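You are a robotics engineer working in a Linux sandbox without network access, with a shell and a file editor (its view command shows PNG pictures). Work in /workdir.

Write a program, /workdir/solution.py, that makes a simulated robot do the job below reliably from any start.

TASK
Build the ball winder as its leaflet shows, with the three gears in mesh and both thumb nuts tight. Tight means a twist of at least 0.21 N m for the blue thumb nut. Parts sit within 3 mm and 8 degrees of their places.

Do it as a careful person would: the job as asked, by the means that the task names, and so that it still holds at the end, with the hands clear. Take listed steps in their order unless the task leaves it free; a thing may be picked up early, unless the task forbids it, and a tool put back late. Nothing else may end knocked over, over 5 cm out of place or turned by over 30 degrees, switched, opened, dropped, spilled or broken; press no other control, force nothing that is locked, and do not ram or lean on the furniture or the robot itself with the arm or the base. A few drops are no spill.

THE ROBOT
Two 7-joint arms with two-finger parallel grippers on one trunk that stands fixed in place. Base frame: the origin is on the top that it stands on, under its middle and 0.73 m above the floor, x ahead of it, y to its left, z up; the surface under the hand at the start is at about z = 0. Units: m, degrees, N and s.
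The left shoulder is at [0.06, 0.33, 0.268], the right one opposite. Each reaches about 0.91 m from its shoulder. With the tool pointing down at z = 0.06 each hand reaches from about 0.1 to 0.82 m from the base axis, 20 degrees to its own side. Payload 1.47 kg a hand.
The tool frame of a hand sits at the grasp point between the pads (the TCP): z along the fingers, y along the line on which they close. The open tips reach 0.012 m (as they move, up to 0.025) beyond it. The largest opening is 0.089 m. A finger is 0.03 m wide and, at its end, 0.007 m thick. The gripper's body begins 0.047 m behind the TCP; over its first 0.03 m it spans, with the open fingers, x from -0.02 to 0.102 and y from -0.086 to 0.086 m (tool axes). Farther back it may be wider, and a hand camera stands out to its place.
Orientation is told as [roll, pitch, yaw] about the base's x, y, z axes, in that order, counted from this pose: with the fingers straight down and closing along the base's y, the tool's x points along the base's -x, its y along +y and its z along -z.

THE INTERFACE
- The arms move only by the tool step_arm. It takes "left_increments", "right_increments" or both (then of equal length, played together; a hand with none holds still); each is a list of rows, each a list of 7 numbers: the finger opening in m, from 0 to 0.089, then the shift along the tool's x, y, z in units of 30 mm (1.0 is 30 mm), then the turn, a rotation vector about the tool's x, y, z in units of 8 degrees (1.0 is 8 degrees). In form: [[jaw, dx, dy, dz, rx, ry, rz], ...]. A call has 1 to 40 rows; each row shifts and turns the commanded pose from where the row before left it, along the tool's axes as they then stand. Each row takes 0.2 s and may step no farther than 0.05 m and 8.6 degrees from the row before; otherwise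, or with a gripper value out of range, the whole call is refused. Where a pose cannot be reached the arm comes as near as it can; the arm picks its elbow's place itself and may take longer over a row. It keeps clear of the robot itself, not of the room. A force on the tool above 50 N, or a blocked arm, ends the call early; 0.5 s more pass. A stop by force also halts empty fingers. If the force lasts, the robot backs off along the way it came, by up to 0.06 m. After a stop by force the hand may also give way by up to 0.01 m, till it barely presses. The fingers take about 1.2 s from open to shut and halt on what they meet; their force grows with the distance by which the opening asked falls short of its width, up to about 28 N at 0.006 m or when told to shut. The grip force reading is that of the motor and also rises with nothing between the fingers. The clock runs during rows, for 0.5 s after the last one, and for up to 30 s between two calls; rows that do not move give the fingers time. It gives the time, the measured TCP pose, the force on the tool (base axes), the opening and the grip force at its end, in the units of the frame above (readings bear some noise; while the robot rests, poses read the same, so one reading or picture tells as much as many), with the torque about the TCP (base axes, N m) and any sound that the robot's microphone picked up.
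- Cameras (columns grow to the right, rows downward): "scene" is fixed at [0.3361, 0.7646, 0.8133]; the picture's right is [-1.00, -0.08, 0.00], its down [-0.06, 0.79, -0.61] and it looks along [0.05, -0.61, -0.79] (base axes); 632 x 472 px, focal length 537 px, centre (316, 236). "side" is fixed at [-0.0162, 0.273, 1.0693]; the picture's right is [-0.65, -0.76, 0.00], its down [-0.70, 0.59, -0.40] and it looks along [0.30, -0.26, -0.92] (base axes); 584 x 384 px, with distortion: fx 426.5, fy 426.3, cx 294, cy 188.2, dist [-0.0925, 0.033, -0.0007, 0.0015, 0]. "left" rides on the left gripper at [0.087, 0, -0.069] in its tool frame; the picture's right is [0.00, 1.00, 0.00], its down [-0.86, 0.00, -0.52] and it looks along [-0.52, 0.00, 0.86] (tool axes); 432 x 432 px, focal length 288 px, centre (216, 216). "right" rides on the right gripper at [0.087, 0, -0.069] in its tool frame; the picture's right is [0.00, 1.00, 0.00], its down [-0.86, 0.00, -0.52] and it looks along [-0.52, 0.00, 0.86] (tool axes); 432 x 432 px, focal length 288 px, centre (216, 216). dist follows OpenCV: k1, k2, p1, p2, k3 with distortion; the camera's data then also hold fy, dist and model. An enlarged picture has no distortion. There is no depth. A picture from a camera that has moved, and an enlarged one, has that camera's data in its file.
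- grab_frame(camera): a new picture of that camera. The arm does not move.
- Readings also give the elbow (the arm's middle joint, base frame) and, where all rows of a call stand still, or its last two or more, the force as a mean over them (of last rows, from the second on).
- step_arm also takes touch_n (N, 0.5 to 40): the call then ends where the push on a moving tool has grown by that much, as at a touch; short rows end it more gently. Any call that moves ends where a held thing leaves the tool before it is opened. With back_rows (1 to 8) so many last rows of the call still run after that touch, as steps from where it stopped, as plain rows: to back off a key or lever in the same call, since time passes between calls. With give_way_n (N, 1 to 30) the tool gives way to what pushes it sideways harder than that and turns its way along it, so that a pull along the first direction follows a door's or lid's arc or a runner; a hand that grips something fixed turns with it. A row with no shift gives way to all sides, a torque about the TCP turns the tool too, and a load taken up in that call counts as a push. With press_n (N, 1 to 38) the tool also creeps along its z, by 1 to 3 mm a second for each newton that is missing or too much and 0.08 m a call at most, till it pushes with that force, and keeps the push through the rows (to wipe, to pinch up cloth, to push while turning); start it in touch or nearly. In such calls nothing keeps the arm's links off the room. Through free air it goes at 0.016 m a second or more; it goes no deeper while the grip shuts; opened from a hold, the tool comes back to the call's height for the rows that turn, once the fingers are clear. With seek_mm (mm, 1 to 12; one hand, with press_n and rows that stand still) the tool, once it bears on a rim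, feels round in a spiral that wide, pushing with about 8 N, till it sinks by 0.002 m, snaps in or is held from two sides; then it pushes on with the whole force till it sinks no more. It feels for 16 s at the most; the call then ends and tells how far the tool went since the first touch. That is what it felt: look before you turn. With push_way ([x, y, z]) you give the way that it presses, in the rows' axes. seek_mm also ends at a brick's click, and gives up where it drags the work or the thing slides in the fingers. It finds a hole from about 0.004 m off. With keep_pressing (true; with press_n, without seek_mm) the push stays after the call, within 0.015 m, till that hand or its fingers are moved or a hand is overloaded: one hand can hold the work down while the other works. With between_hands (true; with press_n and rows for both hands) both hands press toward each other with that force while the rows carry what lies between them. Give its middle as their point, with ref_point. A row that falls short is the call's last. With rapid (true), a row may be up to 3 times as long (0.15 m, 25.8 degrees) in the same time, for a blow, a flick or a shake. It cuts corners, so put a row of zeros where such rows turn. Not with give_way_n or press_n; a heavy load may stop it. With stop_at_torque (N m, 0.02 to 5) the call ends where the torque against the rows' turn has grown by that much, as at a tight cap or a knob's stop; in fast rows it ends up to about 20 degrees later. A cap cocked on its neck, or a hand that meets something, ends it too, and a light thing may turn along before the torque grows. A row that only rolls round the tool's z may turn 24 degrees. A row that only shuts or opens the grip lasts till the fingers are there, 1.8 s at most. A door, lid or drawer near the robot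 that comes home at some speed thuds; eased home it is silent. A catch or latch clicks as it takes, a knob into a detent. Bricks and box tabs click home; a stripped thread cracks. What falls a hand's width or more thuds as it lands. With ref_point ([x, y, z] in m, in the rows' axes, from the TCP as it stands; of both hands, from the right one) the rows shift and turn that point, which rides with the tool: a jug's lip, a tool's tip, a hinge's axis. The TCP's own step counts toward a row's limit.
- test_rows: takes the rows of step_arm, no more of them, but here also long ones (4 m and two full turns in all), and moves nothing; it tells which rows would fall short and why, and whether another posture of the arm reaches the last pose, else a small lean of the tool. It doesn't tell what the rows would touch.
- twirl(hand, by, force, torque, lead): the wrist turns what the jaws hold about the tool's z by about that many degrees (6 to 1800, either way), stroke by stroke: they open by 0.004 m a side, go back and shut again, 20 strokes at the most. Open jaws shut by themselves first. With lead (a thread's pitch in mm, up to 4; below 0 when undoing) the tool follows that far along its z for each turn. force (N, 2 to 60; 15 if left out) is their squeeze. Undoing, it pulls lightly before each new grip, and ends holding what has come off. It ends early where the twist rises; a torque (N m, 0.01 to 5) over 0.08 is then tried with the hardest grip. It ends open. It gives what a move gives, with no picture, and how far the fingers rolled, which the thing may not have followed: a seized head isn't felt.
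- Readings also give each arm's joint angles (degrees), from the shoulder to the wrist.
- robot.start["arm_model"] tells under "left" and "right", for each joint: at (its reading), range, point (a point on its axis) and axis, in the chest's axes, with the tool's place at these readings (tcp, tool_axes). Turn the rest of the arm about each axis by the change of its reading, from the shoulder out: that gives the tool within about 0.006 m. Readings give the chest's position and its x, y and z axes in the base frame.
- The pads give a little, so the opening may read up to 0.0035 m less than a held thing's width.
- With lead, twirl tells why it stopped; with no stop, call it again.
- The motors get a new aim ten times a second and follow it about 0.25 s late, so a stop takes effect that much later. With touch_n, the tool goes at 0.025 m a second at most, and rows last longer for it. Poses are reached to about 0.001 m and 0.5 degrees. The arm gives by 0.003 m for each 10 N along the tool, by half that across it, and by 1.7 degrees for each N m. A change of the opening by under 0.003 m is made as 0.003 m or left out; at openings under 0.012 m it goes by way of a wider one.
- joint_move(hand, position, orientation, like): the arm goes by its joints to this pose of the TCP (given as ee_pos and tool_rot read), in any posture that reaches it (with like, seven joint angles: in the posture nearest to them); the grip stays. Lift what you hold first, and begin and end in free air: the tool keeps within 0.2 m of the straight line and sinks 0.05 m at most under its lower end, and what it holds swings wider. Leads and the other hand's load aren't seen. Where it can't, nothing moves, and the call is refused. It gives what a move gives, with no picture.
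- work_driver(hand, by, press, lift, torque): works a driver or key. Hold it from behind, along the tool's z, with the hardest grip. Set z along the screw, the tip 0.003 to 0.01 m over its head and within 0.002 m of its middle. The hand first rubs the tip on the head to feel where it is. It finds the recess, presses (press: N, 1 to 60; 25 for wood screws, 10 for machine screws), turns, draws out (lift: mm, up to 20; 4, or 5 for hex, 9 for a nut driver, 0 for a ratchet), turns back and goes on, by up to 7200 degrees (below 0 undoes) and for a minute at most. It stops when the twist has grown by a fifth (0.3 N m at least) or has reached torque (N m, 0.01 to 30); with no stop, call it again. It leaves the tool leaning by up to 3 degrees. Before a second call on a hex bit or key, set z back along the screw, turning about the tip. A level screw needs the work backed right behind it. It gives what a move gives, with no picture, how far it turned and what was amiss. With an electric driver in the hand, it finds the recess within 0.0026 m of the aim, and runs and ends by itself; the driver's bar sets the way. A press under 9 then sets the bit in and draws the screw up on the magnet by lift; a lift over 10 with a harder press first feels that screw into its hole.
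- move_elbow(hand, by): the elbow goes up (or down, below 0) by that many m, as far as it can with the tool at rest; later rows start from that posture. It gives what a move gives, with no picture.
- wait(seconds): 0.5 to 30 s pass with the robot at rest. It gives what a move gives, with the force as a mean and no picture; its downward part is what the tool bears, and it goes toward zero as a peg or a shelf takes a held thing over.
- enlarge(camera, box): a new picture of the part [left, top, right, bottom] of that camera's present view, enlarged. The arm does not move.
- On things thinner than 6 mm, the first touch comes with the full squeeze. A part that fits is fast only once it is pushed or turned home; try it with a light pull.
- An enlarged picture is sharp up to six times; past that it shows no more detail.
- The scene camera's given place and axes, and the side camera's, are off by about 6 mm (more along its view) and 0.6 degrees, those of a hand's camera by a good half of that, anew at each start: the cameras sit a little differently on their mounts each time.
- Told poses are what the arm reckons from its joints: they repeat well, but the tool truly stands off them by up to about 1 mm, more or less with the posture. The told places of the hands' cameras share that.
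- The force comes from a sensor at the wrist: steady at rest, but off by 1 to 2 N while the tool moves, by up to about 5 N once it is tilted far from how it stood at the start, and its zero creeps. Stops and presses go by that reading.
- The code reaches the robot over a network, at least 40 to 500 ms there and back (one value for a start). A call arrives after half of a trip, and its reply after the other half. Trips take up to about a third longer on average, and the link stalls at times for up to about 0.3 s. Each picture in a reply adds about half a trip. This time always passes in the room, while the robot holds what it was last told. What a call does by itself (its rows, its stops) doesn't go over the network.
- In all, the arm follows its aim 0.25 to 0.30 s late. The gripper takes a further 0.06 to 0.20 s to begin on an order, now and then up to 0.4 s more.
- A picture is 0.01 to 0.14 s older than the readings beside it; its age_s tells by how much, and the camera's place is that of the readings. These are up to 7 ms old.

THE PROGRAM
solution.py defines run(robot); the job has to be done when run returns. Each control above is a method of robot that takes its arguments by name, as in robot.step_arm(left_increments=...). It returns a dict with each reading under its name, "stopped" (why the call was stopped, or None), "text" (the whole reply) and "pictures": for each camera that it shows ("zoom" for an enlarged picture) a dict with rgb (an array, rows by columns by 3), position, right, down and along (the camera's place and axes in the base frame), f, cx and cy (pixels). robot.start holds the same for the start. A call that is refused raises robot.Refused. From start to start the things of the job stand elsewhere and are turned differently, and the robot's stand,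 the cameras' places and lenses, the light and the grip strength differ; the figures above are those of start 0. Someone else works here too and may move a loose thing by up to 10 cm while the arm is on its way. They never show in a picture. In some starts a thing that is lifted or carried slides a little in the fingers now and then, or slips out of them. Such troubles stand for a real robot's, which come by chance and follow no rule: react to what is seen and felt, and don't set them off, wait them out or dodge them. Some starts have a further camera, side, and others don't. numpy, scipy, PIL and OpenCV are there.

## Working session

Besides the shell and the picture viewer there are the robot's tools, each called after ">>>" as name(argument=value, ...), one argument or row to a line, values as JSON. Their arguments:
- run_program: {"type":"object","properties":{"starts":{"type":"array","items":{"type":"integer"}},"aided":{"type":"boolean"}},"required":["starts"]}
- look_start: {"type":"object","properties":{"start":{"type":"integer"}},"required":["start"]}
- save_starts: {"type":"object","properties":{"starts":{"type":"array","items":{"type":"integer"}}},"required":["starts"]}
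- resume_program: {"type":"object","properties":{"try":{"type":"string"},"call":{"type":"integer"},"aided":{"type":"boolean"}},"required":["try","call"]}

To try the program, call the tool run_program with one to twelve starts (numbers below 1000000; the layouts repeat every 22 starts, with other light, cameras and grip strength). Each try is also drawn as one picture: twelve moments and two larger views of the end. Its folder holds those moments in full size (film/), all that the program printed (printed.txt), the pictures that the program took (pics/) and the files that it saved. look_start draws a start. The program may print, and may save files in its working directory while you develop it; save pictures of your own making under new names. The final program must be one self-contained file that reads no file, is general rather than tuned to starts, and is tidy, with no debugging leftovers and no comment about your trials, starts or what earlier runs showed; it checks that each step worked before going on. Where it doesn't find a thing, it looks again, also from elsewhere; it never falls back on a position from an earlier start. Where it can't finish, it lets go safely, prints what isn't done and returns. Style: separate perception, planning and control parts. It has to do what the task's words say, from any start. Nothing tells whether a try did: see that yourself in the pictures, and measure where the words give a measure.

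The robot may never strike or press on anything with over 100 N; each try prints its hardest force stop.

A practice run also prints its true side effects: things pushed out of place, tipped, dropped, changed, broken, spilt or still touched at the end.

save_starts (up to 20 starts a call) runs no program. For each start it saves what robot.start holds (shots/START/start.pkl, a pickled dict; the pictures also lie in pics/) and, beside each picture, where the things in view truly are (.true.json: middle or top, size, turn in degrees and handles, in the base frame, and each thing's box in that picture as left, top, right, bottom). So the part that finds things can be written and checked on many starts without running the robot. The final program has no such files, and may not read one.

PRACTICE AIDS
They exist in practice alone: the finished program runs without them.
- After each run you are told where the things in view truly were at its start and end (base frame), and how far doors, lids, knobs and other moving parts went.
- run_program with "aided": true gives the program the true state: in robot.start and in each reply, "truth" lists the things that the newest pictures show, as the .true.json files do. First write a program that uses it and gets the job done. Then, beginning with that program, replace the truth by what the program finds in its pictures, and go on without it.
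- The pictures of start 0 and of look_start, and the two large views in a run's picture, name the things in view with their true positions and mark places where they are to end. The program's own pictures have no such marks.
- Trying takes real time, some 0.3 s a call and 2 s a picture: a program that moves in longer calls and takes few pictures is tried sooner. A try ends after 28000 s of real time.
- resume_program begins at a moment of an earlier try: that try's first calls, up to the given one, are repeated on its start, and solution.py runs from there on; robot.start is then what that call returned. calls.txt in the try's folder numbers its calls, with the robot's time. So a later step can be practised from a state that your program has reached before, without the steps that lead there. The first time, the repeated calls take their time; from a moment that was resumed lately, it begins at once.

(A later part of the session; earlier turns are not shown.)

```bash
cd /workdir/dev; cat src/74_handle.py src/80_job.py; cat t35.py t36.py sim.py
```

```text
THREAD_PITCH = 1.25     # mm
TIGHT = 0.3             # N m; well over the 0.21 that is asked for
STUCK = 7.0             # N; far more than any one part weighs


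def paces(*stretches):
    """Row lengths for stretches of (length, longest row), at most 40 in all."""
    steps = []
    for length, pace in stretches:
        if length > 0.05 * MM:
            count = int(np.ceil(length / pace))
            steps += [length / count] * count
    return steps[:40]


def close_on(hand, transfer):
    """From the high pose of a transfer: close in on its part, measure it once more and grip it."""
    part, visit = transfer.part, transfer.pick
    kind, views = part.kind, part.views
    part.views, part.doubtful = [], True
    hand.glide(visit.near)
    if not remeasure(hand, part, views + [hand.close_up(part.outline)]):
        raise Trouble(f"the {kind.name} does not lie as it did")
    contact = part.pose @ transfer.in_part
    near = contact @ inverse(visit.contact) @ visit.near
    hand.glide(near)
    way = (contact - hand.aim)[:3, 3]
    hand.feel(way, paces((np.linalg.norm(way), 4 * MM)), 6)
    arrived = hand.miss(contact) < 2.5 * MM
    if arrived:
        hand.set_jaw(SHUT)
    note('gripped', kind.name, arrived, 'opening %.1f of %.1f' % (hand.opening / MM, transfer.width / MM), fmt(inverse(hand.tool) @ part.pose), 'F', hand.force)  #DBG
    if not (arrived and -4.5 * MM < hand.opening - transfer.width < 2 * MM):
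        hand.set_jaw(transfer.width + JAW_PLAY)
        hand.glide(near)
        raise Trouble(f"the fingers did not close on the {kind.name}")


def take(hand, transfer):
    """From the high pose of a transfer: grip its part and lift it to travelling height."""
    part, kind = transfer.part, transfer.part.kind
    with hand.venture(transfer.pick.contact):
        close_on(hand, transfer)
    if part.outline[:, 2].min() > hand.bench.ground(part.middle) + 5 * MM and kind is WASHER:
        hand.bench.perches.append(slab((-9, 9), (-9, 9), (-8, 0)).at(part.pose))
    part.state = "held"
    hand.load = Load(part, centred(inverse(hand.tool) @ part.pose), transfer.width)
    if kind is NUT and hand.bench.over_axle(part.middle):
        unscrew(hand)
    lift(hand, EZ, 30 * MM)
    measure_load(hand)
    hand.rise()


def lift(hand, direction, height):
    """Draw the load away from where it stands, or let go of it if it holds fast there."""
    if height > MM and hand.feel(direction, paces((height, 5 * MM)), STUCK):
        part = hand.load.part
        note('LIFT stopped', hand.force, hand.rig.readings['stopped'])  #DBG
        let_go(hand, hand.held, "loose")
        raise Trouble(f"the {part.kind.name} holds fast")


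def carry_to(hand, seat):
    """Bring the load to a little way above a seat.  Returns the pose that it is to have there."""
    visit = hand.visit(seat)
    if visit is None:
        raise Trouble(f"there is no way to set the {hand.load.part.kind.name} down as it is held")
    with hand.venture(visit.contact):
        hand.travel(visit.posture)
        hand.glide(visit.near)
    return visit.part_pose


def aim_at(hand, step, pose):
    """Where the load has to go, as the hand's camera sees it from here, given about where that is."""
    bench, kind = hand.bench, step.kind
    motion = sight_base(hand, pose[:3, 3])
    mate, near = step.mate(bench), hand.aim
    if mate:
        aside = near @ make_pose([-kind.shape.high[0] * bool(step.host), 0, 0])
        if hand.space().obstacles.clearance(hand.cloud, between([near, aside])) > 3 * MM:
            hand.glide(aside)
        seen = sight_mate(hand, mate, motion)
        motion = seen if step.host else motion
        pose = nearest(step.seat(bench).poses, pose)
        hand.glide(near)
    if not measure_load(hand):
        hand.rise()
        if not measure_load(hand):
            raise Trouble(f"the camera does not show how the {kind.name} is held")
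        hand.glide(near)
    goal = motion @ pose
    if not kind.period:
        goal = make_pose(goal[:3, 3], swing(hand.held[:3, 2], goal[:3, 2]) @ hand.held[:3, :3])
    return goal


def height_over(hand, goal):
    return float((hand.held - goal)[:3, 3] @ goal[:3, 2])


def slide_on(hand, goal, entry, home, seek):
    """Set the load on its pin or into its hole and slide it down.  Returns whether it got to a height."""
    axis, part = goal[:3, 2], hand.load.part
    hand.glide(shifted(goal, (entry + 3 * MM) * axis) @ inverse(hand.load.in_hand), 0.04)
    note('lined up', fmt(inverse(goal) @ hand.held), 'F', hand.force)  #DBG
    rest = hand.force  #DBG
    beyond_seat = 0 if part.kind is WASHER else 2 * MM
    hand.feel(-axis, paces((6 * MM, MM), (entry - 7 * MM, 3 * MM), (4 * MM + beyond_seat, MM)), 6)
    note('slid', fmt(inverse(goal) @ hand.held), 'dF', hand.force - rest, (hand.rig.readings['stopped'] or '')[:18])  #DBG
    if height_over(hand, goal) > home:
        hand.press(-axis, 8, seek_mm=seek)
        note('sought', fmt(inverse(goal) @ hand.held), 'dF', hand.force - rest, (hand.rig.readings['stopped'] or '')[:18])  #DBG
    if height_over(hand, goal) > home and height_over(hand, goal) < entry - 3 * MM:
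        hand.press(-axis, 20)
        note('pushed', fmt(inverse(goal) @ hand.held), 'dF', hand.force - rest, (hand.rig.readings['stopped'] or '')[:18])  #DBG
    measure_load(hand)
    note('   left', fmt(inverse(goal) @ hand.held))  #DBG
    return height_over(hand, goal) < home + 0.7 * MM


def let_go(hand, pose, state):
    """Open the fingers, with the part at this pose, and draw them back and up."""
    load, tool = hand.load, hand.aim
    hand.set_jaw(load.width + JAW_PLAY)
    hand.load, load.part.pose, load.part.state = None, pose, state
    hand.glide(withdrawal(load.part.kind, pose, tool, load.width), 0.06, 4 * MM)
    hand.rise()


def screw_down(hand, goal):
    """Turn a nut that stands on its thread till it is tight.  Returns whether it got so."""
    load, axis = hand.load, goal[:3, 2]
    for _ in range(7):
        hand.jaw = load.width + JAW_PLAY
        stopped = hand.move("twirl", None, hand=hand.name, by=900, lead=THREAD_PITCH, torque=TIGHT)
        height = height_over(hand, goal)
        note('twirl', fmt(inverse(goal) @ hand.held), stopped)  #DBG
        if stopped and "torque asked" in stopped:
            return True
        if stopped and "nothing" in stopped or height < -3 * MM:
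            break
        upright = make_pose(goal[:3, 3] + max(height, 0) * axis, swing(hand.held[:3, 2], axis) @ hand.held[:3, :3])
        hand.glide(upright @ inverse(load.in_hand), 0.02)
    return False


def unscrew(hand):
    """Undo the nut between the fingers till it has come off its thread."""
    load = hand.load
    for _ in range(5):
        hand.jaw = load.width + JAW_PLAY
        stopped = hand.move("twirl", None, hand=hand.name, by=-900, lead=-THREAD_PITCH, torque=3 * TIGHT)
        note('untwirl', fmt(hand.held), stopped)  #DBG
        if stopped and "come off" in stopped:
            hand.jaw = SHUT
            return
    let_go(hand, hand.held, "loose")
    raise Trouble("the thumb nut does not come off")


def set_in(hand, step):
    """Carry the load to its seat, fit it there and let go."""
    part, kind = hand.load.part, step.kind
    for seek in (2, 3, 4):
        seat = step.seat(hand.bench)
        pose = carry_to(hand, seat)
        goal = aim_at(hand, step, pose)
        if slide_on(hand, goal, seat.entry, step.home * MM, seek):
            done = kind is not NUT or screw_down(hand, goal)
            pose = nearest(step.seat(hand.bench).poses, goal)
            let_go(hand, shifted(pose, -step.fall * MM * seat.axis), "fitted")
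            if done and check_seated(hand, part):
                return
            hand.bench.lose(part, part.middle)
            raise Dropped(f"the {kind.name} does not sit right")
        lift(hand, seat.axis, seat.entry + 12 * MM - height_over(hand, goal))
        hand.rise()
    raise Trouble(f"the {kind.name} does not go on")


def set_down(hand, seat):
    """Lay the load down on the ground at a seat."""
    part, pose = hand.load.part, carry_to(hand, seat)
    measure_load(hand)
    hand.glide(shifted(pose, 8 * MM * EZ) @ inverse(hand.load.in_hand), 0.05)
    hand.feel(-EZ, paces((12 * MM, MM)), 3)
    note('set down', part.kind.name, fmt(pose), fmt(hand.held), hand.rig.readings['stopped'])  #DBG
    let_go(hand, make_pose([*hand.held[:2, 3], pose[2, 3]], pose[:3, :3]), "loose")


# =============================================================================
# JOB
# =============================================================================

class Job:
    """Works through the leaflet."""
    PATIENCE = 12       # attempts at one step

    def __init__(self, robot):
        self.rig = Rig(robot)
        self.bench, self.hands = self.rig.bench, self.rig.hands

    def free_hand(self, name):
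        """The hand of this name, with the other one out of its way."""
        self.hands[name].other.park()
        return self.hands[name]

    def hand_near(self, place):
        return self.free_hand("left" if place[1] > 0 else "right")

    def get_ready(self):
        for hand in self.hands.values():
            hand.park()
        views = []
        for name in HANDS:
            hand = self.free_hand(name)
            views += find_bearings(hand) + survey(hand)
        self.bench.base = hand.optics.base
        self.bench.take_stock(views)
        for kind, s, al in LOG: note('stock', kind.name, '%.2f' % s.score, fmt(s.pose), al)  #DBG
        for kind in self.bench.missing():
            self.search(kind, views)

    # ---- parts that are not where they were

    def outlooks(self, kind):
        """More and more pictures: first round where a part of this kind was last, then all over the bench."""
        place = self.bench.traces.get(kind)
        if place is not None:
            place = np.append(place[:2], MAT_LEVEL)
            hand = self.hand_near(place)
            yield look_around(hand, place, 0.03, 3, close=False)
            for angle in range(0, 360, 120):
                aside = place + turn(EZ, angle) @ EX * 0.11
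                yield look_around(hand, aside, 0.03, 2, close=False)
        for shift in ((0, 0), (-0.06, -0.09), (0.05, 0.09)):
            for name in HANDS:
                yield survey(self.free_hand(name), shift)

    def search(self, kind, views=()):
        """Look for a missing part till it is found.  Returns whether it was."""
        note('search', kind.name)  #DBG
        views, mirages = list(views), []
        for more in itertools.chain([[]], self.outlooks(kind)):
            views += more
            for sighting in self.bench.candidates(kind, views)[:2] if len(views) > 1 else ():
                part = Part(kind, sighting.pose)
                note('   candidate %.2f' % sighting.score, fmt(part.pose))  #DBG
                if sighting.score > 0.15 and all(distance(part.middle, place) > 0.02 for place in mirages):
                    if study(self.hand_near(part.middle), part):
                        self.bench.parts.append(part)
                        return True
                    mirages.append(part.middle)
        return False

    def still_there(self, hand, part):
        """From above a part, check on it and on its neighbours.  Returns whether the plan for it holds."""
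        bench, wide = self.bench, hand.picture()
        gone = [other for other in bench.in_state("loose")
                if distance(other.middle, part.middle) < 0.18 and bench.gone_from(wide, other)]
        if not gone:
            views = [hand.close_up(part.outline)] if wide.inside(wide.project(part.outline)).all() else []
            doubtful = part.doubtful or part.tilt > 2 and not part.views
            before, part.doubtful = part.pose, False
            if not doubtful and not views:
                return True
            if not doubtful and remeasure(hand, part, part.views + views):
                part.views = part.views[-3:] + views
                return distance(before[:3, 3], part.pose[:3, 3]) < 5 * MM
            if study(hand, part, views):
                return False
        for other in gone or [part]:
            note('gone', other.kind.name, fmt(other.pose)); show(wide, [other.piece], 'gone')  #DBG
            bench.lose(other, other.middle)
        for other in gone:
            self.search(other.kind)
        return False

    # ---- one step

    def plan(self, step):
        """The best transfer of a part to the step's seat or, failing that, toward it."""
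        bench, seat = self.bench, step.seat(self.bench)
        steepest = 0 if step.kind is NUT else 180
        errands = [Errand({name: hand.space(part) for name, hand in self.hands.items()}, part)
                   for part in bench.of_kind(step.kind, "loose")]
        for limit in (EASY, NEVER):
            for errand in errands:
                errand.limit = limit
            transfers = [transfer for errand in errands if (transfer := errand.to(seat, steepest))]
            if transfers:
                return min(transfers, key=lambda transfer: transfer.cost), True
            for errand in errands:
                if transfer := errand.by_way_of(free_spots(bench, errand.part), seat, steepest):
                    return transfer, False
        for part in (errand.part for errand in errands):
            if not study(self.hand_near(part.middle), part):
                bench.lose(part, part.middle)
        for hand in self.hands.values():
            hand.barred.clear()
        raise Trouble(f"there is no way to take the {step.kind.name}")

    def attempt(self, step):
        """Get on with a step.  Returns whether it is done."""
        if self.bench.in_state("held"):
            raise Trouble("a hand is not free")
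        if not self.bench.of_kind(step.kind, "loose") and not self.search(step.kind):
            raise Impasse(f"the {step.kind.name} is nowhere to be seen")
        transfer, direct = self.plan(step)
        hand = self.free_hand(transfer.hand)
        note('plan', step.title, hand.name, 'direct' if direct else 'STAGED', 'cost %.1f' % transfer.cost, fmt(transfer.in_part))  #DBG
        with hand.venture(transfer.pick.contact):
            hand.travel(transfer.pick.posture)
        hand.set_jaw(transfer.width + JAW_PLAY)
        if not self.still_there(hand, transfer.part):
            return False
        take(hand, transfer)
        if direct:
            set_in(hand, step)
        else:
            set_down(hand, transfer.seat)
        return direct

    def lay_aside(self, hand):
        """Put down what a hand holds, in a free spot."""
        load = hand.load
        kind, spots = load.part.kind, free_spots(self.bench, load.part, 6)
        tilts = [0] * kind.stands + kind.lies
        seats = ([seat for tilt in tilts for seat in resting_seats(kind, spots[:3], tilt)]
                 + [seat_as_held(kind, spot, load.in_hand, load.width) for spot in spots])
        seat = next(filter(hand.visit, seats), None)
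        if seat is None:
            raise Trouble(f"there is no room to put the {kind.name} down")
        set_down(hand, seat)

    def recover(self):
        """Leave both hands empty and up in the air."""
        for hand in self.hands.values():
            for _ in range(3):
                try:
                    hand.rise()
                    if hand.load:
                        self.lay_aside(hand)
                    break
                except Trouble as trouble:
                    note('RECOVER', trouble)  #DBG
                    continue

    def fell_into_place(self, step):
        """After a part was lost over its seat, look whether it is on it.  Returns whether it sits right."""
        bench, kind = self.bench, step.kind
        seat, place = step.seat(bench), bench.traces[kind]
        if distance(place[:2], seat.poses[0][:2, 3]) > 0.06:
            return False
        hand = self.hand_near(place)
        home = shifted(seat.poses[0], -step.fall * MM * seat.axis)
        part = find_on_seat(hand, kind, Seat([home], step.entry * MM, seat.axis))
        if part is None:
            return False
        bench.parts.append(part)
        if distance(part.pose[:3, 3], home[:3, 3]) < 2.5 * MM and kind is not NUT:
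            part.pose, part.state = spun(home, heading((inverse(home) @ part.pose)[:3, 0])), "fitted"
        return part.state == "fitted"

    def carry_out(self, step):
        note('=====', step.title)  #DBG
        last = "it was not got into place"
        for _ in range(self.PATIENCE):
            try:
                if self.attempt(step):
                    return
            except Trouble as trouble:
                note('TROUBLE', trouble)  #DBG
                last = str(trouble)
                self.recover()
                if isinstance(trouble, Dropped) and self.fell_into_place(step):
                    return
        raise Impasse(last)

    def stand_back(self):
        self.recover()
        for hand in self.hands.values():
            try:
                hand.park()
            except Trouble as trouble:
                print(f"The {hand.name} arm is not parked: {trouble}")


def run(robot):
    job, done = Job(robot), 0
    try:
        job.get_ready()
        for step in STEPS:
            job.carry_out(step)
            done += 1
        print("The ball winder is built.")
    except (Trouble, Impasse) as reason:
        print(f"Stopped: {reason}.  Not done: {', '.join(step.title for step in STEPS[done:])}.")
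    job.stand_back()
from t31 import *
def solve(n,kind,xy,flip=False):
    b=bench(n);part=min(b.of_kind(kind),key=lambda p:distance(p.pose[:2,3]*1000,xy))
    steps=[st for st in STEPS if st.kind is kind]
    for st in STEPS:
        if st is steps[-1]: break
        p=[q for q in b.of_kind(st.kind,'loose') if q is not part][0];p.pose=st.seat(b).poses[0];p.state='fitted'
    st=steps[-1];steep=0 if kind is NUT else 180
    print('==',n,kind.name,fmt(part.pose))
    for i in range(4):
        t=time.time();e=Errand(spaces_for(b,part),part)
        for e.limit in (EASY,NEVER):
            tr=e.to(st.seat(b),steep)
            if tr: print('   direct',desc(tr),e.limit,'%.0fs'%(time.time()-t));return
            tr=e.by_way_of(free_spots(b,part),st.seat(b),steep)
            if tr: print('   ',e.limit,fmt(tr.pick.contact),np.round(tr.pick.posture));break
        print('   staged',desc(tr),fmt(tr.seat.poses[0]) if tr else '','%.0fs'%(time.time()-t),flush=True)
        if not tr: return
        part.pose=tr.seat.poses[0]
CASES=[(120,BUSH,(428,385)),(129,BUSH,(466,489)),(109,BUSH,(167,0)),(121,BUSH,(165,271)),(112,POST,(176,-68)),(109,NUT,(152,-357)),(131,NUT,(175,-357)),(113,NUT,(132,26)),(119,SPOOL,(139,-186)),(123,SPOOL,(152,68)),(130,SPOOL,(413,-363))]
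if __name__=='__main__':
    for i in map(int,sys.argv[1:]): solve(*CASES[i])
from t31 import *
def detail(sp,part,pitches):
  kind=part.kind
  for pitch in pitches:
    for g in grips_for(kind,pitch,True):
      for a in g.azimuths:
        for h in HANDS:
            w=why(sp[h],kind,part.pose,g.at(a),g.width)
            if w and not w.startswith('hit'):
                tool=part.pose@g.at(a);q=sp[h].arm.postures(tool,2)
                ok=q[q[:,3]<165];gaps=sp[h].link_gaps(ok) if len(ok) else np.zeros(1)-1
                print(pitch,a,h,w,fmt(tool),'n',len(q),'minbend %.0f'%(q[:,3].min() if len(q) else 0),'best gap %.0f'%(gaps.max()*1000),np.round(ok[gaps.argmax()]) if len(ok) else '')
if __name__=='__main__':
  for c in ((121,BUSH,(165,271)),(131,NUT,(175,-357))):
    b,part,sp=case(*c)
    detail(sp,part,(-135,-120,-105,105,120,135))
# a Job with the state of a recorded run at some step, for offline planning
from load import *; load(globals()); exec(open('/workdir/dev/dbg.py').read())
import rp,re,rv
np.set_printoptions(precision=2,suppress=True,linewidth=170)
KN={k.name:k for k in KINDS}
def trace(*a): pass
def note(*a): print('   ',*a)
def job_at(run,title=None,call=None):
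    R=rv.Run(run)
    class Rob: start=R.calls[0][2]
    job=Job(Rob());b=job.bench;b.base=R.optics['right'].base
    for h in HANDS: job.hands[h].optics=R.optics[h]
    steps={s.title:s for s in STEPS};cur=None;last=None
    for l in R.notes:
        n=int(l.split()[0][1:])
        if call and n>call: break
        m=re.match(r'#\d+ stock (.*?) ([\d.]+) (\(.*)',l)
        if m and float(m[2])>0.3: b.parts.append(Part(KN[m[1]],rv.parse(m[3])))
        m=re.match(r'#\d+ (?:remeasure|study) ([a-z ]*?) \d .*-> (\(.*)',l)
        if m and 'UNSURE' not in l:
            p=rv.parse(m[2]);c=b.of_kind(KN[m[1]],'loose')
            if c: last=min(c,key=lambda q:distance(q.pose[:3,3],p[:3,3]));last.pose=p
        m=re.match(r'#\d+ ===== (.*)',l)
        if m:
            if cur: last.pose=cur.seat(b).poses[0];last.state='fitted'
            cur=steps[m[1]]
            if m[1]==title: break
    job.rig.readings=R.reading(n)
    for h in job.hands.values(): h.aim=h.tool
    return job,cur
```

>>> run_program(
  starts=[2,3,6,9,10,14,19,20],
)

```text
start 2: the program ran to its end; ended at 1906 s after 1019 calls; force stops 0; side effects: none; picture: runs/027_start2/film.png
truly, at the start (base frame, m): flanged brass bush middle [0.506, 0.364, 0.024], turned -150.0 degrees; flanged brass bush middle [0.434, 0.222, 0.024], turned 90.0 degrees; flanged brass bush middle [0.198, 0.262, 0.024], turned -111.0 degrees; large crank gear middle [0.35, 0.31, 0.035], turned -90.0 degrees; white idler gear middle [0.498, 0.447, 0.022], turned -43.0 degrees; black spool gear middle [0.272, 0.462, 0.023], turned -47.0 degrees; steel axle washer middle [0.225, 0.13, 0.019], turned -90.0 degrees; steel axle washer middle [0.225, 0.07, 0.019], turned -90.0 degrees; crank grip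 middle [0.208, 0.385, 0.037], turned 68.0 degrees; slanted spool head middle [0.517, 0.074, 0.064], turned -135.0 degrees; spool disc middle [0.472, -0.315, 0.019], turned 111.0 degrees; winding spool middle [0.304, -0.164, 0.048], turned 100.0 degrees; wire yarn guide middle [0.335, -0.34, 0.08], turned -90.0 degrees; green tension post middle [0.151, -0.066, 0.008], turned -94.0 degrees; green tension post middle [0.306, -0.35, 0.035], turned -83.0 degrees; blue thumb nut middle [0.214, 0.217, 0.02], turned 94.0 degrees
truly, at the end (base frame, m): flanged brass bush middle [0.355, -0.026, 0.044], turned -57.0 degrees; flanged brass bush middle [0.355, 0.027, 0.044], turned -158.0 degrees; flanged brass bush middle [0.355, 0.111, 0.044], turned -101.0 degrees; large crank gear middle [0.355, 0.111, 0.059], turned -91.0 degrees; white idler gear middle [0.355, 0.026, 0.045], turned 116.0 degrees; black spool gear middle [0.355, -0.027, 0.047], turned 93.0 degrees; steel axle washer middle [0.355, 0.111, 0.06], turned 45.0 degrees; steel axle washer middle [0.355, 0.026, 0.06], turned -135.0 degrees; crank grip middle [0.356, 0.152, 0.072], turned -23.0 degrees; slanted spool head middle [0.355, -0.031, 0.104], turned -87.0 degrees; spool disc middle [0.355, -0.031, 0.114], turned -64.0 degrees; winding spool middle [0.356, -0.052, 0.158], turned 12.0 degrees; wire yarn guide middle [0.299, -0.087, 0.083], turned 90.0 degrees; green tension post middle [0.293, -0.043, 0.04], turned 64.0 degrees; green tension post middle [0.293, 0.0, 0.04], turned -173.0 degrees; blue thumb nut middle [0.355, 0.027, 0.072], turned -57.0 degrees
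The ball winder is built.

start 3: the program ran to its end; ended at 993 s after 436 calls; force stops 0; side effects: none; picture: runs/027_start3/film.png
truly, at the start (base frame, m): flanged brass bush middle [0.305, 0.416, 0.024], turned -30.0 degrees; flanged brass bush middle [0.241, 0.343, 0.024], turned -70.0 degrees; flanged brass bush middle [0.477, 0.076, 0.024], turned -70.0 degrees; large crank gear middle [0.275, 0.227, 0.035], turned 171.0 degrees; white idler gear middle [0.439, 0.172, 0.022], turned -143.0 degrees; black spool gear middle [0.496, 0.385, 0.023], turned 120.0 degrees; steel axle washer middle [0.175, 0.08, 0.019], turned -90.0 degrees; steel axle washer middle [0.175, 0.02, 0.019], turned -90.0 degrees; crank grip middle [0.508, 0.236, 0.037], turned 73.0 degrees; slanted spool head middle [0.411, -0.16, 0.064], turned 90.0 degrees; spool disc middle [0.199, -0.454, 0.017], turned -29.0 degrees; winding spool middle [0.351, -0.426, 0.048], turned 88.0 degrees; wire yarn guide middle [0.285, -0.39, 0.08], turned -90.0 degrees; green tension post middle [0.333, -0.284, 0.035], turned 83.0 degrees; green tension post middle [0.231, -0.216, 0.035], turned 173.0 degrees; blue thumb nut middle [0.125, 0.027, 0.014], turned -25.0 degrees
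truly, at the end (base frame, m): flanged brass bush middle [0.306, -0.023, 0.044], turned 45.0 degrees; flanged brass bush middle [0.306, 0.062, 0.044], turned -116.0 degrees; flanged brass bush middle [0.306, -0.076, 0.044], turned 108.0 degrees; large crank gear middle [0.306, 0.062, 0.059], turned -84.0 degrees; white idler gear middle [0.439, 0.172, 0.022], turned -143.0 degrees; black spool gear middle [0.496, 0.385, 0.023], turned 120.0 degrees; steel axle washer middle [0.175, 0.08, 0.019], turned -90.0 degrees; steel axle washer middle [0.175, 0.02, 0.019], turned -90.0 degrees; crank grip middle [0.508, 0.236, 0.037], turned 73.0 degrees; slanted spool head middle [0.411, -0.16, 0.064], turned 90.0 degrees; spool disc middle [0.199, -0.454, 0.017], turned -29.0 degrees; winding spool middle [0.351, -0.426, 0.048], turned 88.0 degrees; wire yarn guide middle [0.285, -0.39, 0.08], turned -90.0 degrees; green tension post middle [0.333, -0.284, 0.035], turned 83.0 degrees; green tension post middle [0.231, -0.216, 0.035], turned 173.0 degrees; blue thumb nut middle [0.124, 0.027, 0.014], turned -23.0 degrees
Stopped: there is no way to take the crank gear.  Not done: crank gear, idler gear, spool gear, washer on the idler axle, washer on the crank axle, thumb nut on the idler axle, thumb nut on the crank axle, crank grip, spool head, spool disc, winding spool, inner tension post, outer tension post, yarn guide.

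start 6: the program ran to its end; ended at 2139 s after 993 calls; force stops 0; side effects: none; picture: runs/027_start6/film.png
truly, at the start (base frame, m): flanged brass bush middle [0.358, 0.36, 0.024], turned 129.0 degrees; flanged brass bush middle [0.529, 0.293, 0.024], turned 113.0 degrees; flanged brass bush middle [0.448, 0.288, 0.024], turned -109.0 degrees; large crank gear middle [0.35, 0.26, 0.035], turned -90.0 degrees; white idler gear middle [0.19, 0.305, 0.022], turned -2.0 degrees; black spool gear middle [0.201, 0.215, 0.023], turned 87.0 degrees; steel axle washer middle [0.225, 0.08, 0.019], turned -90.0 degrees; steel axle washer middle [0.225, 0.02, 0.019], turned -90.0 degrees; crank grip middle [0.258, 0.348, 0.037], turned -98.0 degrees; slanted spool head middle [0.467, -0.168, 0.064], turned 19.0 degrees; spool disc middle [0.484, -0.434, 0.019], turned -117.0 degrees; winding spool middle [0.531, -0.285, 0.048], turned 148.0 degrees; wire yarn guide middle [0.335, -0.39, 0.08], turned -90.0 degrees; green tension post middle [0.229, -0.296, 0.035], turned -14.0 degrees; green tension post middle [0.28, -0.427, 0.035], turned 50.0 degrees; blue thumb nut middle [0.384, -0.205, 0.02], turned -36.0 degrees
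truly, at the end (base frame, m): flanged brass bush middle [0.355, 0.061, 0.044], turned 10.0 degrees; flanged brass bush middle [0.355, -0.023, 0.044], turned 83.0 degrees; flanged brass bush middle [0.355, -0.076, 0.044], turned 108.0 degrees; large crank gear middle [0.355, 0.061, 0.059], turned -89.0 degrees; white idler gear middle [0.355, -0.023, 0.045], turned 64.0 degrees; black spool gear middle [0.354, -0.076, 0.047], turned 89.0 degrees; steel axle washer middle [0.355, -0.023, 0.06], turned -153.0 degrees; steel axle washer middle [0.355, 0.061, 0.06], turned -167.0 degrees; crank grip middle [0.354, 0.102, 0.072], turned 164.0 degrees; slanted spool head middle [0.354, -0.079, 0.104], turned -91.0 degrees; spool disc middle [0.354, -0.08, 0.114], turned 108.0 degrees; winding spool middle [0.354, -0.1, 0.158], turned -30.0 degrees; wire yarn guide middle [0.383, -0.369, 0.018], turned 177.0 degrees; green tension post middle [0.293, -0.093, 0.04], turned 88.0 degrees; green tension post middle [0.292, -0.05, 0.04], turned -115.0 degrees; blue thumb nut middle [0.355, -0.023, 0.072], turned -10.0 degrees
Stopped: the fingers did not close on the yarn guide.  Not done: yarn guide.

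start 9: the program ran to its end; ended at 1049 s after 486 calls; force stops 0; side effects: none; picture: runs/027_start9/film.png
truly, at the start (base frame, m): flanged brass bush middle [0.175, 0.231, 0.024], turned 135.0 degrees; flanged brass bush middle [0.408, 0.344, 0.024], turned -129.0 degrees; flanged brass bush middle [0.352, 0.505, 0.024], turned -132.0 degrees; large crank gear middle [0.264, 0.354, 0.035], turned 111.0 degrees; white idler gear middle [0.498, 0.464, 0.022], turned -156.0 degrees; black spool gear middle [0.185, 0.492, 0.023], turned -155.0 degrees; steel axle washer middle [0.175, 0.18, 0.019], turned -90.0 degrees; steel axle washer middle [0.175, 0.12, 0.019], turned -90.0 degrees; crank grip middle [0.491, 0.036, 0.037], turned 8.0 degrees; slanted spool head middle [0.295, -0.191, 0.064], turned -13.0 degrees; spool disc middle [0.184, -0.33, 0.019], turned 60.0 degrees; winding spool middle [0.096, -0.189, 0.016], turned -87.0 degrees; wire yarn guide middle [0.285, -0.29, 0.08], turned -90.0 degrees; green tension post middle [0.153, -0.054, 0.035], turned 115.0 degrees; green tension post middle [0.379, -0.337, 0.035], turned 77.0 degrees; blue thumb nut middle [0.423, 0.25, 0.02], turned 142.0 degrees
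truly, at the end (base frame, m): flanged brass bush middle [0.306, 0.163, 0.044], turned 133.0 degrees; flanged brass bush middle [0.305, 0.025, 0.044], turned -56.0 degrees; flanged brass bush middle [0.306, 0.078, 0.044], turned 152.0 degrees; large crank gear middle [0.306, 0.163, 0.059], turned -99.0 degrees; white idler gear middle [0.498, 0.464, 0.022], turned -156.0 degrees; black spool gear middle [0.185, 0.492, 0.023], turned -155.0 degrees; steel axle washer middle [0.175, 0.18, 0.019], turned -90.0 degrees; steel axle washer middle [0.175, 0.12, 0.019], turned -90.0 degrees; crank grip middle [0.491, 0.036, 0.037], turned 8.0 degrees; slanted spool head middle [0.295, -0.191, 0.064], turned -13.0 degrees; spool disc middle [0.184, -0.33, 0.019], turned 60.0 degrees; winding spool middle [0.096, -0.189, 0.016], turned -87.0 degrees; wire yarn guide middle [0.285, -0.29, 0.08], turned -90.0 degrees; green tension post middle [0.153, -0.054, 0.035], turned 115.0 degrees; green tension post middle [0.379, -0.337, 0.035], turned 77.0 degrees; blue thumb nut middle [0.423, 0.25, 0.02], turned 142.0 degrees
Stopped: there is no way to take the crank gear.  Not done: crank gear, idler gear, spool gear, washer on the idler axle, washer on the crank axle, thumb nut on the idler axle, thumb nut on the crank axle, crank grip, spool head, spool disc, winding spool, inner tension post, outer tension post, yarn guide.

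start 10: the program ran to its end; ended at 842 s after 527 calls; force stops 0; side effects: none; picture: runs/027_start10/film.png
truly, at the start (base frame, m): flanged brass bush middle [0.428, 0.399, 0.01], turned -30.0 degrees; flanged brass bush middle [0.172, 0.273, 0.019], turned -170.0 degrees; flanged brass bush middle [0.464, 0.122, 0.024], turned -14.0 degrees; large crank gear middle [0.296, 0.355, 0.035], turned 148.0 degrees; white idler gear middle [0.508, 0.34, 0.022], turned -146.0 degrees; black spool gear middle [0.193, 0.196, 0.023], turned 4.0 degrees; steel axle washer middle [0.225, 0.03, 0.019], turned -90.0 degrees; steel axle washer middle [0.225, -0.03, 0.019], turned -90.0 degrees; crank grip middle [0.261, 0.239, 0.037], turned 94.0 degrees; slanted spool head middle [0.339, -0.285, 0.064], turned 4.0 degrees; spool disc middle [0.466, -0.448, 0.019], turned -47.0 degrees; winding spool middle [0.272, -0.399, 0.048], turned -96.0 degrees; wire yarn guide middle [0.335, -0.44, 0.08], turned -90.0 degrees; green tension post middle [0.255, -0.455, 0.035], turned -47.0 degrees; green tension post middle [0.527, -0.191, 0.035], turned 122.0 degrees; blue thumb nut middle [0.203, -0.217, 0.02], turned -104.0 degrees
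truly, at the end (base frame, m): flanged brass bush middle [0.365, 0.241, 0.019], turned -123.0 degrees; flanged brass bush middle [0.355, -0.073, 0.044], turned -79.0 degrees; flanged brass bush middle [0.355, -0.126, 0.044], turned 151.0 degrees; large crank gear middle [0.296, 0.355, 0.035], turned 148.0 degrees; white idler gear middle [0.508, 0.34, 0.022], turned -146.0 degrees; black spool gear middle [0.193, 0.196, 0.023], turned 4.0 degrees; steel axle washer middle [0.225, 0.03, 0.019], turned -90.0 degrees; steel axle washer middle [0.225, -0.03, 0.019], turned -90.0 degrees; crank grip middle [0.261, 0.239, 0.037], turned 94.0 degrees; slanted spool head middle [0.339, -0.285, 0.064], turned 4.0 degrees; spool disc middle [0.466, -0.448, 0.019], turned -47.0 degrees; winding spool middle [0.272, -0.399, 0.048], turned -96.0 degrees; wire yarn guide middle [0.335, -0.44, 0.08], turned -90.0 degrees; green tension post middle [0.255, -0.455, 0.035], turned -47.0 degrees; green tension post middle [0.527, -0.191, 0.035], turned 122.0 degrees; blue thumb nut middle [0.203, -0.217, 0.02], turned -104.0 degrees
Stopped: it was not got into place.  Not done: bush on the crank axle, crank gear, idler gear, spool gear, washer on the idler axle, washer on the crank axle, thumb nut on the idler axle, thumb nut on the crank axle, crank grip, spool head, spool disc, winding spool, inner tension post, outer tension post, yarn guide.

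start 14: the program ran to its end; ended at 1652 s after 898 calls; force stops 0; side effects: none; picture: runs/027_start14/film.png
truly, at the start (base frame, m): flanged brass bush middle [0.451, 0.274, 0.024], turned 0.0 degrees; flanged brass bush middle [0.512, 0.248, 0.024], turned -89.0 degrees; flanged brass bush middle [0.186, 0.361, 0.024], turned 101.0 degrees; large crank gear middle [0.35, 0.26, 0.035], turned -90.0 degrees; white idler gear middle [0.536, 0.383, 0.022], turned -62.0 degrees; black spool gear middle [0.371, 0.383, 0.023], turned -79.0 degrees; steel axle washer middle [0.225, 0.08, 0.019], turned -90.0 degrees; steel axle washer middle [0.225, 0.02, 0.019], turned -90.0 degrees; crank grip middle [0.523, 0.094, 0.037], turned -92.0 degrees; slanted spool head middle [0.192, -0.228, 0.064], turned 152.0 degrees; spool disc middle [0.448, -0.423, 0.019], turned 11.0 degrees; winding spool middle [0.531, -0.263, 0.048], turned 61.0 degrees; wire yarn guide middle [0.335, -0.39, 0.08], turned -90.0 degrees; green tension post middle [0.331, -0.437, 0.035], turned -104.0 degrees; green tension post middle [0.327, -0.188, 0.035], turned 75.0 degrees; blue thumb nut middle [0.201, -0.135, 0.02], turned -22.0 degrees
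truly, at the end (base frame, m): flanged brass bush middle [0.356, -0.023, 0.044], turned -82.0 degrees; flanged brass bush middle [0.356, -0.075, 0.044], turned 131.0 degrees; flanged brass bush middle [0.356, 0.062, 0.044], turned -33.0 degrees; large crank gear middle [0.356, 0.062, 0.059], turned -92.0 degrees; white idler gear middle [0.356, -0.022, 0.045], turned -13.0 degrees; black spool gear middle [0.356, -0.075, 0.047], turned 89.0 degrees; steel axle washer middle [0.356, -0.023, 0.06], turned -120.0 degrees; steel axle washer middle [0.355, 0.062, 0.06], turned 26.0 degrees; crank grip middle [0.357, 0.102, 0.072], turned -32.0 degrees; slanted spool head middle [0.357, -0.079, 0.104], turned -91.0 degrees; spool disc middle [0.357, -0.08, 0.114], turned -60.0 degrees; winding spool middle [0.356, -0.1, 0.158], turned -122.0 degrees; wire yarn guide middle [0.299, -0.136, 0.083], turned -90.0 degrees; green tension post middle [0.293, -0.092, 0.04], turned 152.0 degrees; green tension post middle [0.294, -0.05, 0.04], turned 45.0 degrees; blue thumb nut middle [0.356, -0.023, 0.072], turned 156.0 degrees
The ball winder is built.

start 19: the program ran to its end; ended at 1948 s after 929 calls; force stops 0; side effects: none; picture: runs/027_start19/film.png
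truly, at the start (base frame, m): flanged brass bush middle [0.448, 0.359, 0.024], turned -48.0 degrees; flanged brass bush middle [0.446, 0.151, 0.024], turned -164.0 degrees; flanged brass bush middle [0.464, 0.505, 0.01], turned -1.0 degrees; large crank gear middle [0.35, 0.31, 0.035], turned -90.0 degrees; white idler gear middle [0.546, 0.389, 0.022], turned -154.0 degrees; black spool gear middle [0.344, 0.437, 0.023], turned 116.0 degrees; steel axle washer middle [0.225, 0.13, 0.019], turned -90.0 degrees; steel axle washer middle [0.225, 0.07, 0.019], turned -90.0 degrees; crank grip middle [0.52, 0.13, 0.037], turned 33.0 degrees; slanted spool head middle [0.518, -0.081, 0.064], turned 2.0 degrees; spool disc middle [0.472, -0.346, 0.019], turned 14.0 degrees; winding spool middle [0.301, -0.223, 0.048], turned 150.0 degrees; wire yarn guide middle [0.335, -0.34, 0.08], turned -90.0 degrees; green tension post middle [0.279, -0.163, 0.035], turned -4.0 degrees; green tension post middle [0.196, -0.314, 0.035], turned -132.0 degrees; blue thumb nut middle [0.361, -0.265, 0.02], turned 41.0 degrees
truly, at the end (base frame, m): flanged brass bush middle [0.355, -0.026, 0.044], turned -33.0 degrees; flanged brass bush middle [0.354, 0.027, 0.044], turned 147.0 degrees; flanged brass bush middle [0.355, 0.111, 0.044], turned 48.0 degrees; large crank gear middle [0.355, 0.111, 0.059], turned -90.0 degrees; white idler gear middle [0.355, 0.027, 0.045], turned -13.0 degrees; black spool gear middle [0.354, -0.026, 0.047], turned 90.0 degrees; steel axle washer middle [0.355, 0.112, 0.06], turned -134.0 degrees; steel axle washer middle [0.354, 0.026, 0.06], turned -1.0 degrees; crank grip middle [0.355, 0.152, 0.072], turned -72.0 degrees; slanted spool head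 middle [0.354, -0.029, 0.104], turned -90.0 degrees; spool disc middle [0.354, -0.03, 0.114], turned 41.0 degrees; winding spool middle [0.354, -0.05, 0.158], turned 58.0 degrees; wire yarn guide middle [0.298, -0.087, 0.083], turned -89.0 degrees; green tension post middle [0.292, -0.043, 0.04], turned -162.0 degrees; green tension post middle [0.292, 0.0, 0.04], turned 31.0 degrees; blue thumb nut middle [0.355, 0.111, 0.072], turned 157.0 degrees
The ball winder is built.

start 20: the program ran to its end; ended at 1620 s after 860 calls; force stops 0; side effects: none; picture: runs/027_start20/film.png
truly, at the start (base frame, m): flanged brass bush middle [0.204, 0.228, 0.024], turned -16.0 degrees; flanged brass bush middle [0.462, 0.533, 0.019], turned -80.0 degrees; flanged brass bush middle [0.442, 0.273, 0.024], turned 34.0 degrees; large crank gear middle [0.35, 0.36, 0.035], turned -90.0 degrees; white idler gear middle [0.491, 0.15, 0.022], turned 56.0 degrees; black spool gear middle [0.388, 0.506, 0.023], turned 81.0 degrees; steel axle washer middle [0.225, 0.18, 0.019], turned -90.0 degrees; steel axle washer middle [0.225, 0.12, 0.019], turned -90.0 degrees; crank grip middle [0.211, 0.489, 0.037], turned 124.0 degrees; slanted spool head middle [0.51, 0.038, 0.064], turned -12.0 degrees; spool disc middle [0.506, -0.222, 0.019], turned -5.0 degrees; winding spool middle [0.411, -0.401, 0.016], turned 176.0 degrees; wire yarn guide middle [0.335, -0.29, 0.08], turned -90.0 degrees; green tension post middle [0.484, -0.023, 0.035], turned 76.0 degrees; green tension post middle [0.44, 0.028, 0.035], turned 77.0 degrees; blue thumb nut middle [0.527, -0.066, 0.02], turned 156.0 degrees
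truly, at the end (base frame, m): flanged brass bush middle [0.355, 0.163, 0.044], turned -108.0 degrees; flanged brass bush middle [0.355, 0.078, 0.044], turned 119.0 degrees; flanged brass bush middle [0.355, 0.025, 0.044], turned -11.0 degrees; large crank gear middle [0.355, 0.163, 0.059], turned -91.0 degrees; white idler gear middle [0.355, 0.078, 0.045], turned 64.0 degrees; black spool gear middle [0.355, 0.026, 0.047], turned 1.0 degrees; steel axle washer middle [0.355, 0.078, 0.06], turned -162.0 degrees; crank grip middle [0.356, 0.203, 0.072], turned -41.0 degrees; slanted spool head middle [0.355, 0.022, 0.104], turned -89.0 degrees; spool disc middle [0.355, 0.021, 0.114], turned -170.0 degrees; winding spool middle [0.356, 0.001, 0.158], turned 179.0 degrees; wire yarn guide middle [0.299, -0.036, 0.083], turned 90.0 degrees; green tension post middle [0.293, 0.051, 0.04], turned 1.0 degrees; green tension post middle [0.293, 0.009, 0.04], turned 122.0 degrees; blue thumb nut middle [0.355, 0.078, 0.072], turned 1.0 degrees; blue thumb nut middle [0.355, 0.163, 0.072], turned -80.0 degrees
The ball winder is built.
```

```bash
cd /workdir/runs; for s in 3 9; do echo "#### $s"; awk '/===== crank gear/{p=1} p' 027_start$s/notes.txt | head -42 | cut -c1-220; done
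```

```text
#### 3
#229 ===== crank gear
#232 plan crank gear right direct cost 0.5 (0.00 0.00 38.21) tilt 180.00@0 yaw 150.0
#238 remeasure crank gear 1 score 0.81 0.81 support 0.87 0.87 (275.25 227.41 9.74) tilt 0.26@-48 yaw 171.4 -> (275.37 226.50 9.28) tilt 0.00@127 yaw 171.6 OK
#241 remeasure crank gear 2 score 0.82 0.83 support 0.86 0.85 (275.37 226.50 9.28) tilt 0.00@127 yaw 171.6 -> (275.00 226.79 9.39) tilt 0.00@106 yaw 171.6 OK
#244 gripped crank gear True opening 31.2 of 32.0 (0.20 0.11 38.31) tilt 179.86@45 yaw 149.8 F [-0.1  0.2  0.6]
#247 in hand crank gear support 0.84 (0.22 -0.52 -0.21) tilt 0.14@-49 yaw 0.2
#250 POSTURE [ 78.   0. -20. 122.   0.  58.  -2.] [ 63.   0.  -5. 122.  -0.  58.  -2.]
#253 sight support 0.82 [0.74 -0.03 0.14] sd [0.11 0.08 0.28]
#254 in hand crank gear support 0.79 (0.06 -0.19 -0.15) tilt 0.06@68 yaw 0.0
#255 lined up (-0.03 -0.09 45.53) tilt 0.11@-173 yaw -0.1 F [-0.1 -0.2 -0.8]
#256 slid (-0.03 0.10 24.53) tilt 0.11@-173 yaw -0.1 dF [-0.1  0.3  0.2] stopped in row 14 
#257    pressed (306.00 62.20 71.20) tilt 179.68@78 yaw 59.8 [-3.8 -1.4  8.4] None
#258    eased (306.00 62.10 71.20) tilt 179.78@86 yaw 59.8 [-0.4 -0.6  0.7] None
#258 sought (-0.48 -0.12 -0.77) tilt 0.26@1 yaw -0.0 dF [-0.3 -0.4  1.5] 
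#260 in hand crank gear support 0.79 (0.15 0.03 0.35) tilt 0.27@-154 yaw 5.8
#260    left (-0.32 -0.09 -0.41) tilt 0.11@-86 yaw 5.8
#265 seated crank gear 1 score 0.24 support 0.12 (-0.12 1.13 -0.29) tilt 0.41@111 yaw -0.2
#267 POSTURE [  48.   -4.   12.  127.    1.   56. -101.] [  58.   -4.    2.  127.    1.   56. -101.]
#270 seated crank gear 2 score 0.26 support 0.13 (0.05 1.34 -0.05) tilt 0.36@126 yaw -0.2
#276 seated crank gear 3 score 0.27 support 0.13 (0.20 1.39 -0.18) tilt 0.32@108 yaw -0.2
#276 TROUBLE the crank gear does not sit right
#285 on seat crank gear score 0.27 support 0.16 (-0.61 1.75 -0.07) tilt 0.17@-145 yaw -0.3
#285 search crank gear
#296    candidate 0.62 (306.87 62.63 32.64) tilt 0.11@-130 yaw -84.1
#307 study crank gear 3 score 0.81 support 0.80 (306.87 62.63 32.64) tilt 0.11@-130 yaw -84.1 -> (306.87 62.66 33.07) tilt 0.03@-110 yaw -84.1
#318 study crank gear 3 score 0.82 support 0.80 (306.87 62.66 33.07) tilt 0.03@-110 yaw -84.1 -> (306.77 62.66 33.07) tilt 0.01@-180 yaw -84.1
#318 TROUBLE there is no way to take the crank gear
#329 study crank gear 3 score 0.81 support 0.80 (306.77 62.66 33.07) tilt 0.01@-180 yaw -84.1 -> (306.80 62.57 32.94) tilt 0.02@154 yaw -84.1
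#329 TROUBLE there is no way to take the crank gear
#340 study crank gear 3 score 0.81 support 0.79 (306.80 62.57 32.94) tilt 0.02@154 yaw -84.1 -> (306.88 62.43 32.92) tilt 0.02@-155 yaw -84.1
#340 TROUBLE there is no way to take the crank gear
#351 study crank gear 3 score 0.81 support 0.79 (306.88 62.43 32.92) tilt 0.02@-155 yaw -84.1 -> (307.03 62.53 32.97) tilt 0.03@-174 yaw -84.1
#351 TROUBLE there is no way to take the crank gear
#362 study crank gear 3 score 0.81 support 0.79 (307.03 62.53 32.97) tilt 0.03@-174 yaw -84.1 -> (307.05 62.55 32.98) tilt 0.02@138 yaw -84.1
#362 TROUBLE there is no way to take the crank gear
#373 study crank gear 3 score 0.81 support 0.79 (307.05 62.55 32.98) tilt 0.02@138 yaw -84.1 -> (306.92 62.52 33.01) tilt 0.01@174 yaw -84.1
#373 TROUBLE there is no way to take the crank gear
#384 study crank gear 3 score 0.81 support 0.79 (306.92 62.52 33.01) tilt 0.01@174 yaw -84.1 -> (306.90 62.53 33.03) tilt 0.02@-145 yaw -84.1
#384 TROUBLE there is no way to take the crank gear
#395 study crank gear 3 score 0.81 support 0.79 (306.90 62.53 33.03) tilt 0.02@-145 yaw -84.1 -> (306.79 62.61 33.05) tilt 0.00@-90 yaw -84.1
#395 TROUBLE there is no way to take the crank gear
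#406 study crank gear 3 score 0.82 support 0.80 (306.79 62.61 33.05) tilt 0.00@-90 yaw -84.1 -> (306.87 62.68 33.06) tilt 0.03@-153 yaw -84.1
#### 9
#226 ===== crank gear
#228 plan crank gear left direct cost 5.4 (5.33 -3.08 42.29) tilt 135.00@150 yaw -30.0
#240 remeasure crank gear 1 score 0.71 0.72 support 0.76 0.76 (265.08 354.84 9.57) tilt 0.21@-91 yaw 111.0 -> (265.24 354.31 9.44) tilt 0.00@166 yaw 111.0 OK
#243 gripped crank gear True opening 30.5 of 32.0 (25.81 -0.14 34.52) tilt 135.10@180 yaw -39.4 F [ 0.5 -1.1 -0.2]
#246 in hand crank gear support 0.75 (-1.45 0.60 -0.78) tilt 0.21@-26 yaw 17.0
#250 TROUBLE the left arm was stopped: stopped (left hand): the arm was blocked; the commanded pose is now the measured one
#256 in hand crank gear support 0.32 (-1.70 -0.04 2.70) tilt 5.90@134 yaw 0.4
#258 set down crank gear (356.17 370.46 8.90) tilt 0.00@0 yaw 45.0 (355.99 369.98 13.01) tilt 0.09@169 yaw 45.0 stopped in row 7 (left hand): the force on the tool changed by as much as was asked; the commanded pose now 
#261 plan crank gear left direct cost 2.6 (4.18 1.12 41.51) tilt 165.00@-165 yaw 15.0
#276 study crank gear 3 score 0.82 support 0.81 (355.99 369.98 8.90) tilt 0.00@0 yaw 45.0 -> (356.78 371.02 9.43) tilt 0.17@-139 yaw 47.3
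#276 plan crank gear left direct cost 2.6 (4.18 1.12 41.51) tilt 165.00@-165 yaw 15.0
#284 remeasure crank gear 4 score 0.81 0.79 support 0.80 0.79 (356.78 371.02 9.43) tilt 0.17@-139 yaw 47.3 -> (356.92 370.60 9.41) tilt 0.00@-141 yaw 47.2 OK
#287 remeasure crank gear 5 score 0.80 0.78 support 0.79 0.73 (356.92 370.60 9.41) tilt 0.00@-141 yaw 47.2 -> (356.90 370.57 9.40) tilt 0.01@-135 yaw 47.3 OK
#290 gripped crank gear True opening 31.5 of 32.0 (6.20 0.02 40.56) tilt 165.19@179 yaw 15.3 F [-0.4  0.2  0. ]
#293 in hand crank gear support 0.82 (-0.68 -0.31 -0.91) tilt 0.13@-50 yaw -12.9
#300 sight support 0.75 [-0.21 0.36 1.36] sd [0.10 0.09 0.23]
#301 in hand crank gear support 0.76 (-0.20 -0.11 -0.11) tilt 0.11@179 yaw -0.1
#302 lined up (-0.49 0.66 45.42) tilt 0.11@-130 yaw 0.0 F [-0.4  0.4 -0.3]
#303 slid (0.43 0.26 24.62) tilt 0.11@-130 yaw 0.0 dF [-0.4 -0.2 -0.3] stopped in row 13 
#304    pressed (309.00 157.90 73.50) tilt 165.00@117 yaw -63.3 [-4.6 -2.4  9.4] None
#305    eased (308.90 157.90 73.50) tilt 165.00@117 yaw -63.3 [-0.5  0.   1.3] None
#305 sought (0.05 0.35 -1.76) tilt 0.18@83 yaw -1.0 dF [-0.1 -0.4  1.6] 
#307 in hand crank gear support 0.68 (-0.40 -0.13 0.92) tilt 0.17@-137 yaw 4.4
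#307    left (-0.35 0.23 -0.83) tilt 0.12@150 yaw 3.4
#312 seated crank gear 1 score 0.31 support 0.15 (0.38 0.87 -0.34) tilt 0.74@110 yaw 0.5
#316 seated crank gear 2 score 0.31 support 0.15 (1.31 0.47 0.99) tilt 0.25@-38 yaw 0.1
#321 seated crank gear 3 score 0.31 support 0.15 (1.40 0.48 0.98) tilt 0.19@-155 yaw 0.2
#321 TROUBLE the crank gear does not sit right
#329 on seat crank gear score 0.37 support 0.21 (-0.65 -0.63 4.94) tilt 2.71@-169 yaw 1.4
#329 search crank gear
#340    candidate 0.67 (306.88 163.76 32.70) tilt 0.32@-134 yaw -99.6
#354 study crank gear 3 score 0.81 support 0.79 (306.88 163.76 32.70) tilt 0.32@-134 yaw -99.6 -> (306.72 163.73 32.88) tilt 0.13@-134 yaw -99.6
#368 study crank gear 3 score 0.81 support 0.78 (306.72 163.73 32.88) tilt 0.13@-134 yaw -99.6 -> (306.93 163.79 32.95) tilt 0.12@-128 yaw -99.6
#368 TROUBLE there is no way to take the crank gear
#382 study crank gear 3 score 0.81 support 0.79 (306.93 163.79 32.95) tilt 0.12@-128 yaw -99.6 -> (306.83 163.74 32.89) tilt 0.13@-128 yaw -99.6
#382 TROUBLE there is no way to take the crank gear
#396 study crank gear 3 score 0.81 support 0.78 (306.83 163.74 32.89) tilt 0.13@-128 yaw -99.6 -> (306.86 163.71 32.86) tilt 0.13@-132 yaw -99.6
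#396 TROUBLE there is no way to take the crank gear
#410 study crank gear 3 score 0.81 support 0.78 (306.86 163.71 32.86) tilt 0.13@-132 yaw -99.6 -> (306.75 163.68 32.94) tilt 0.14@-133 yaw -99.6
#410 TROUBLE there is no way to take the crank gear
#424 study crank gear 3 score 0.81 support 0.78 (306.75 163.68 32.94) tilt 0.14@-133 yaw -99.6 -> (306.86 163.73 33.00) tilt 0.14@-134 yaw -99.6
#424 TROUBLE there is no way to take the crank gear
```

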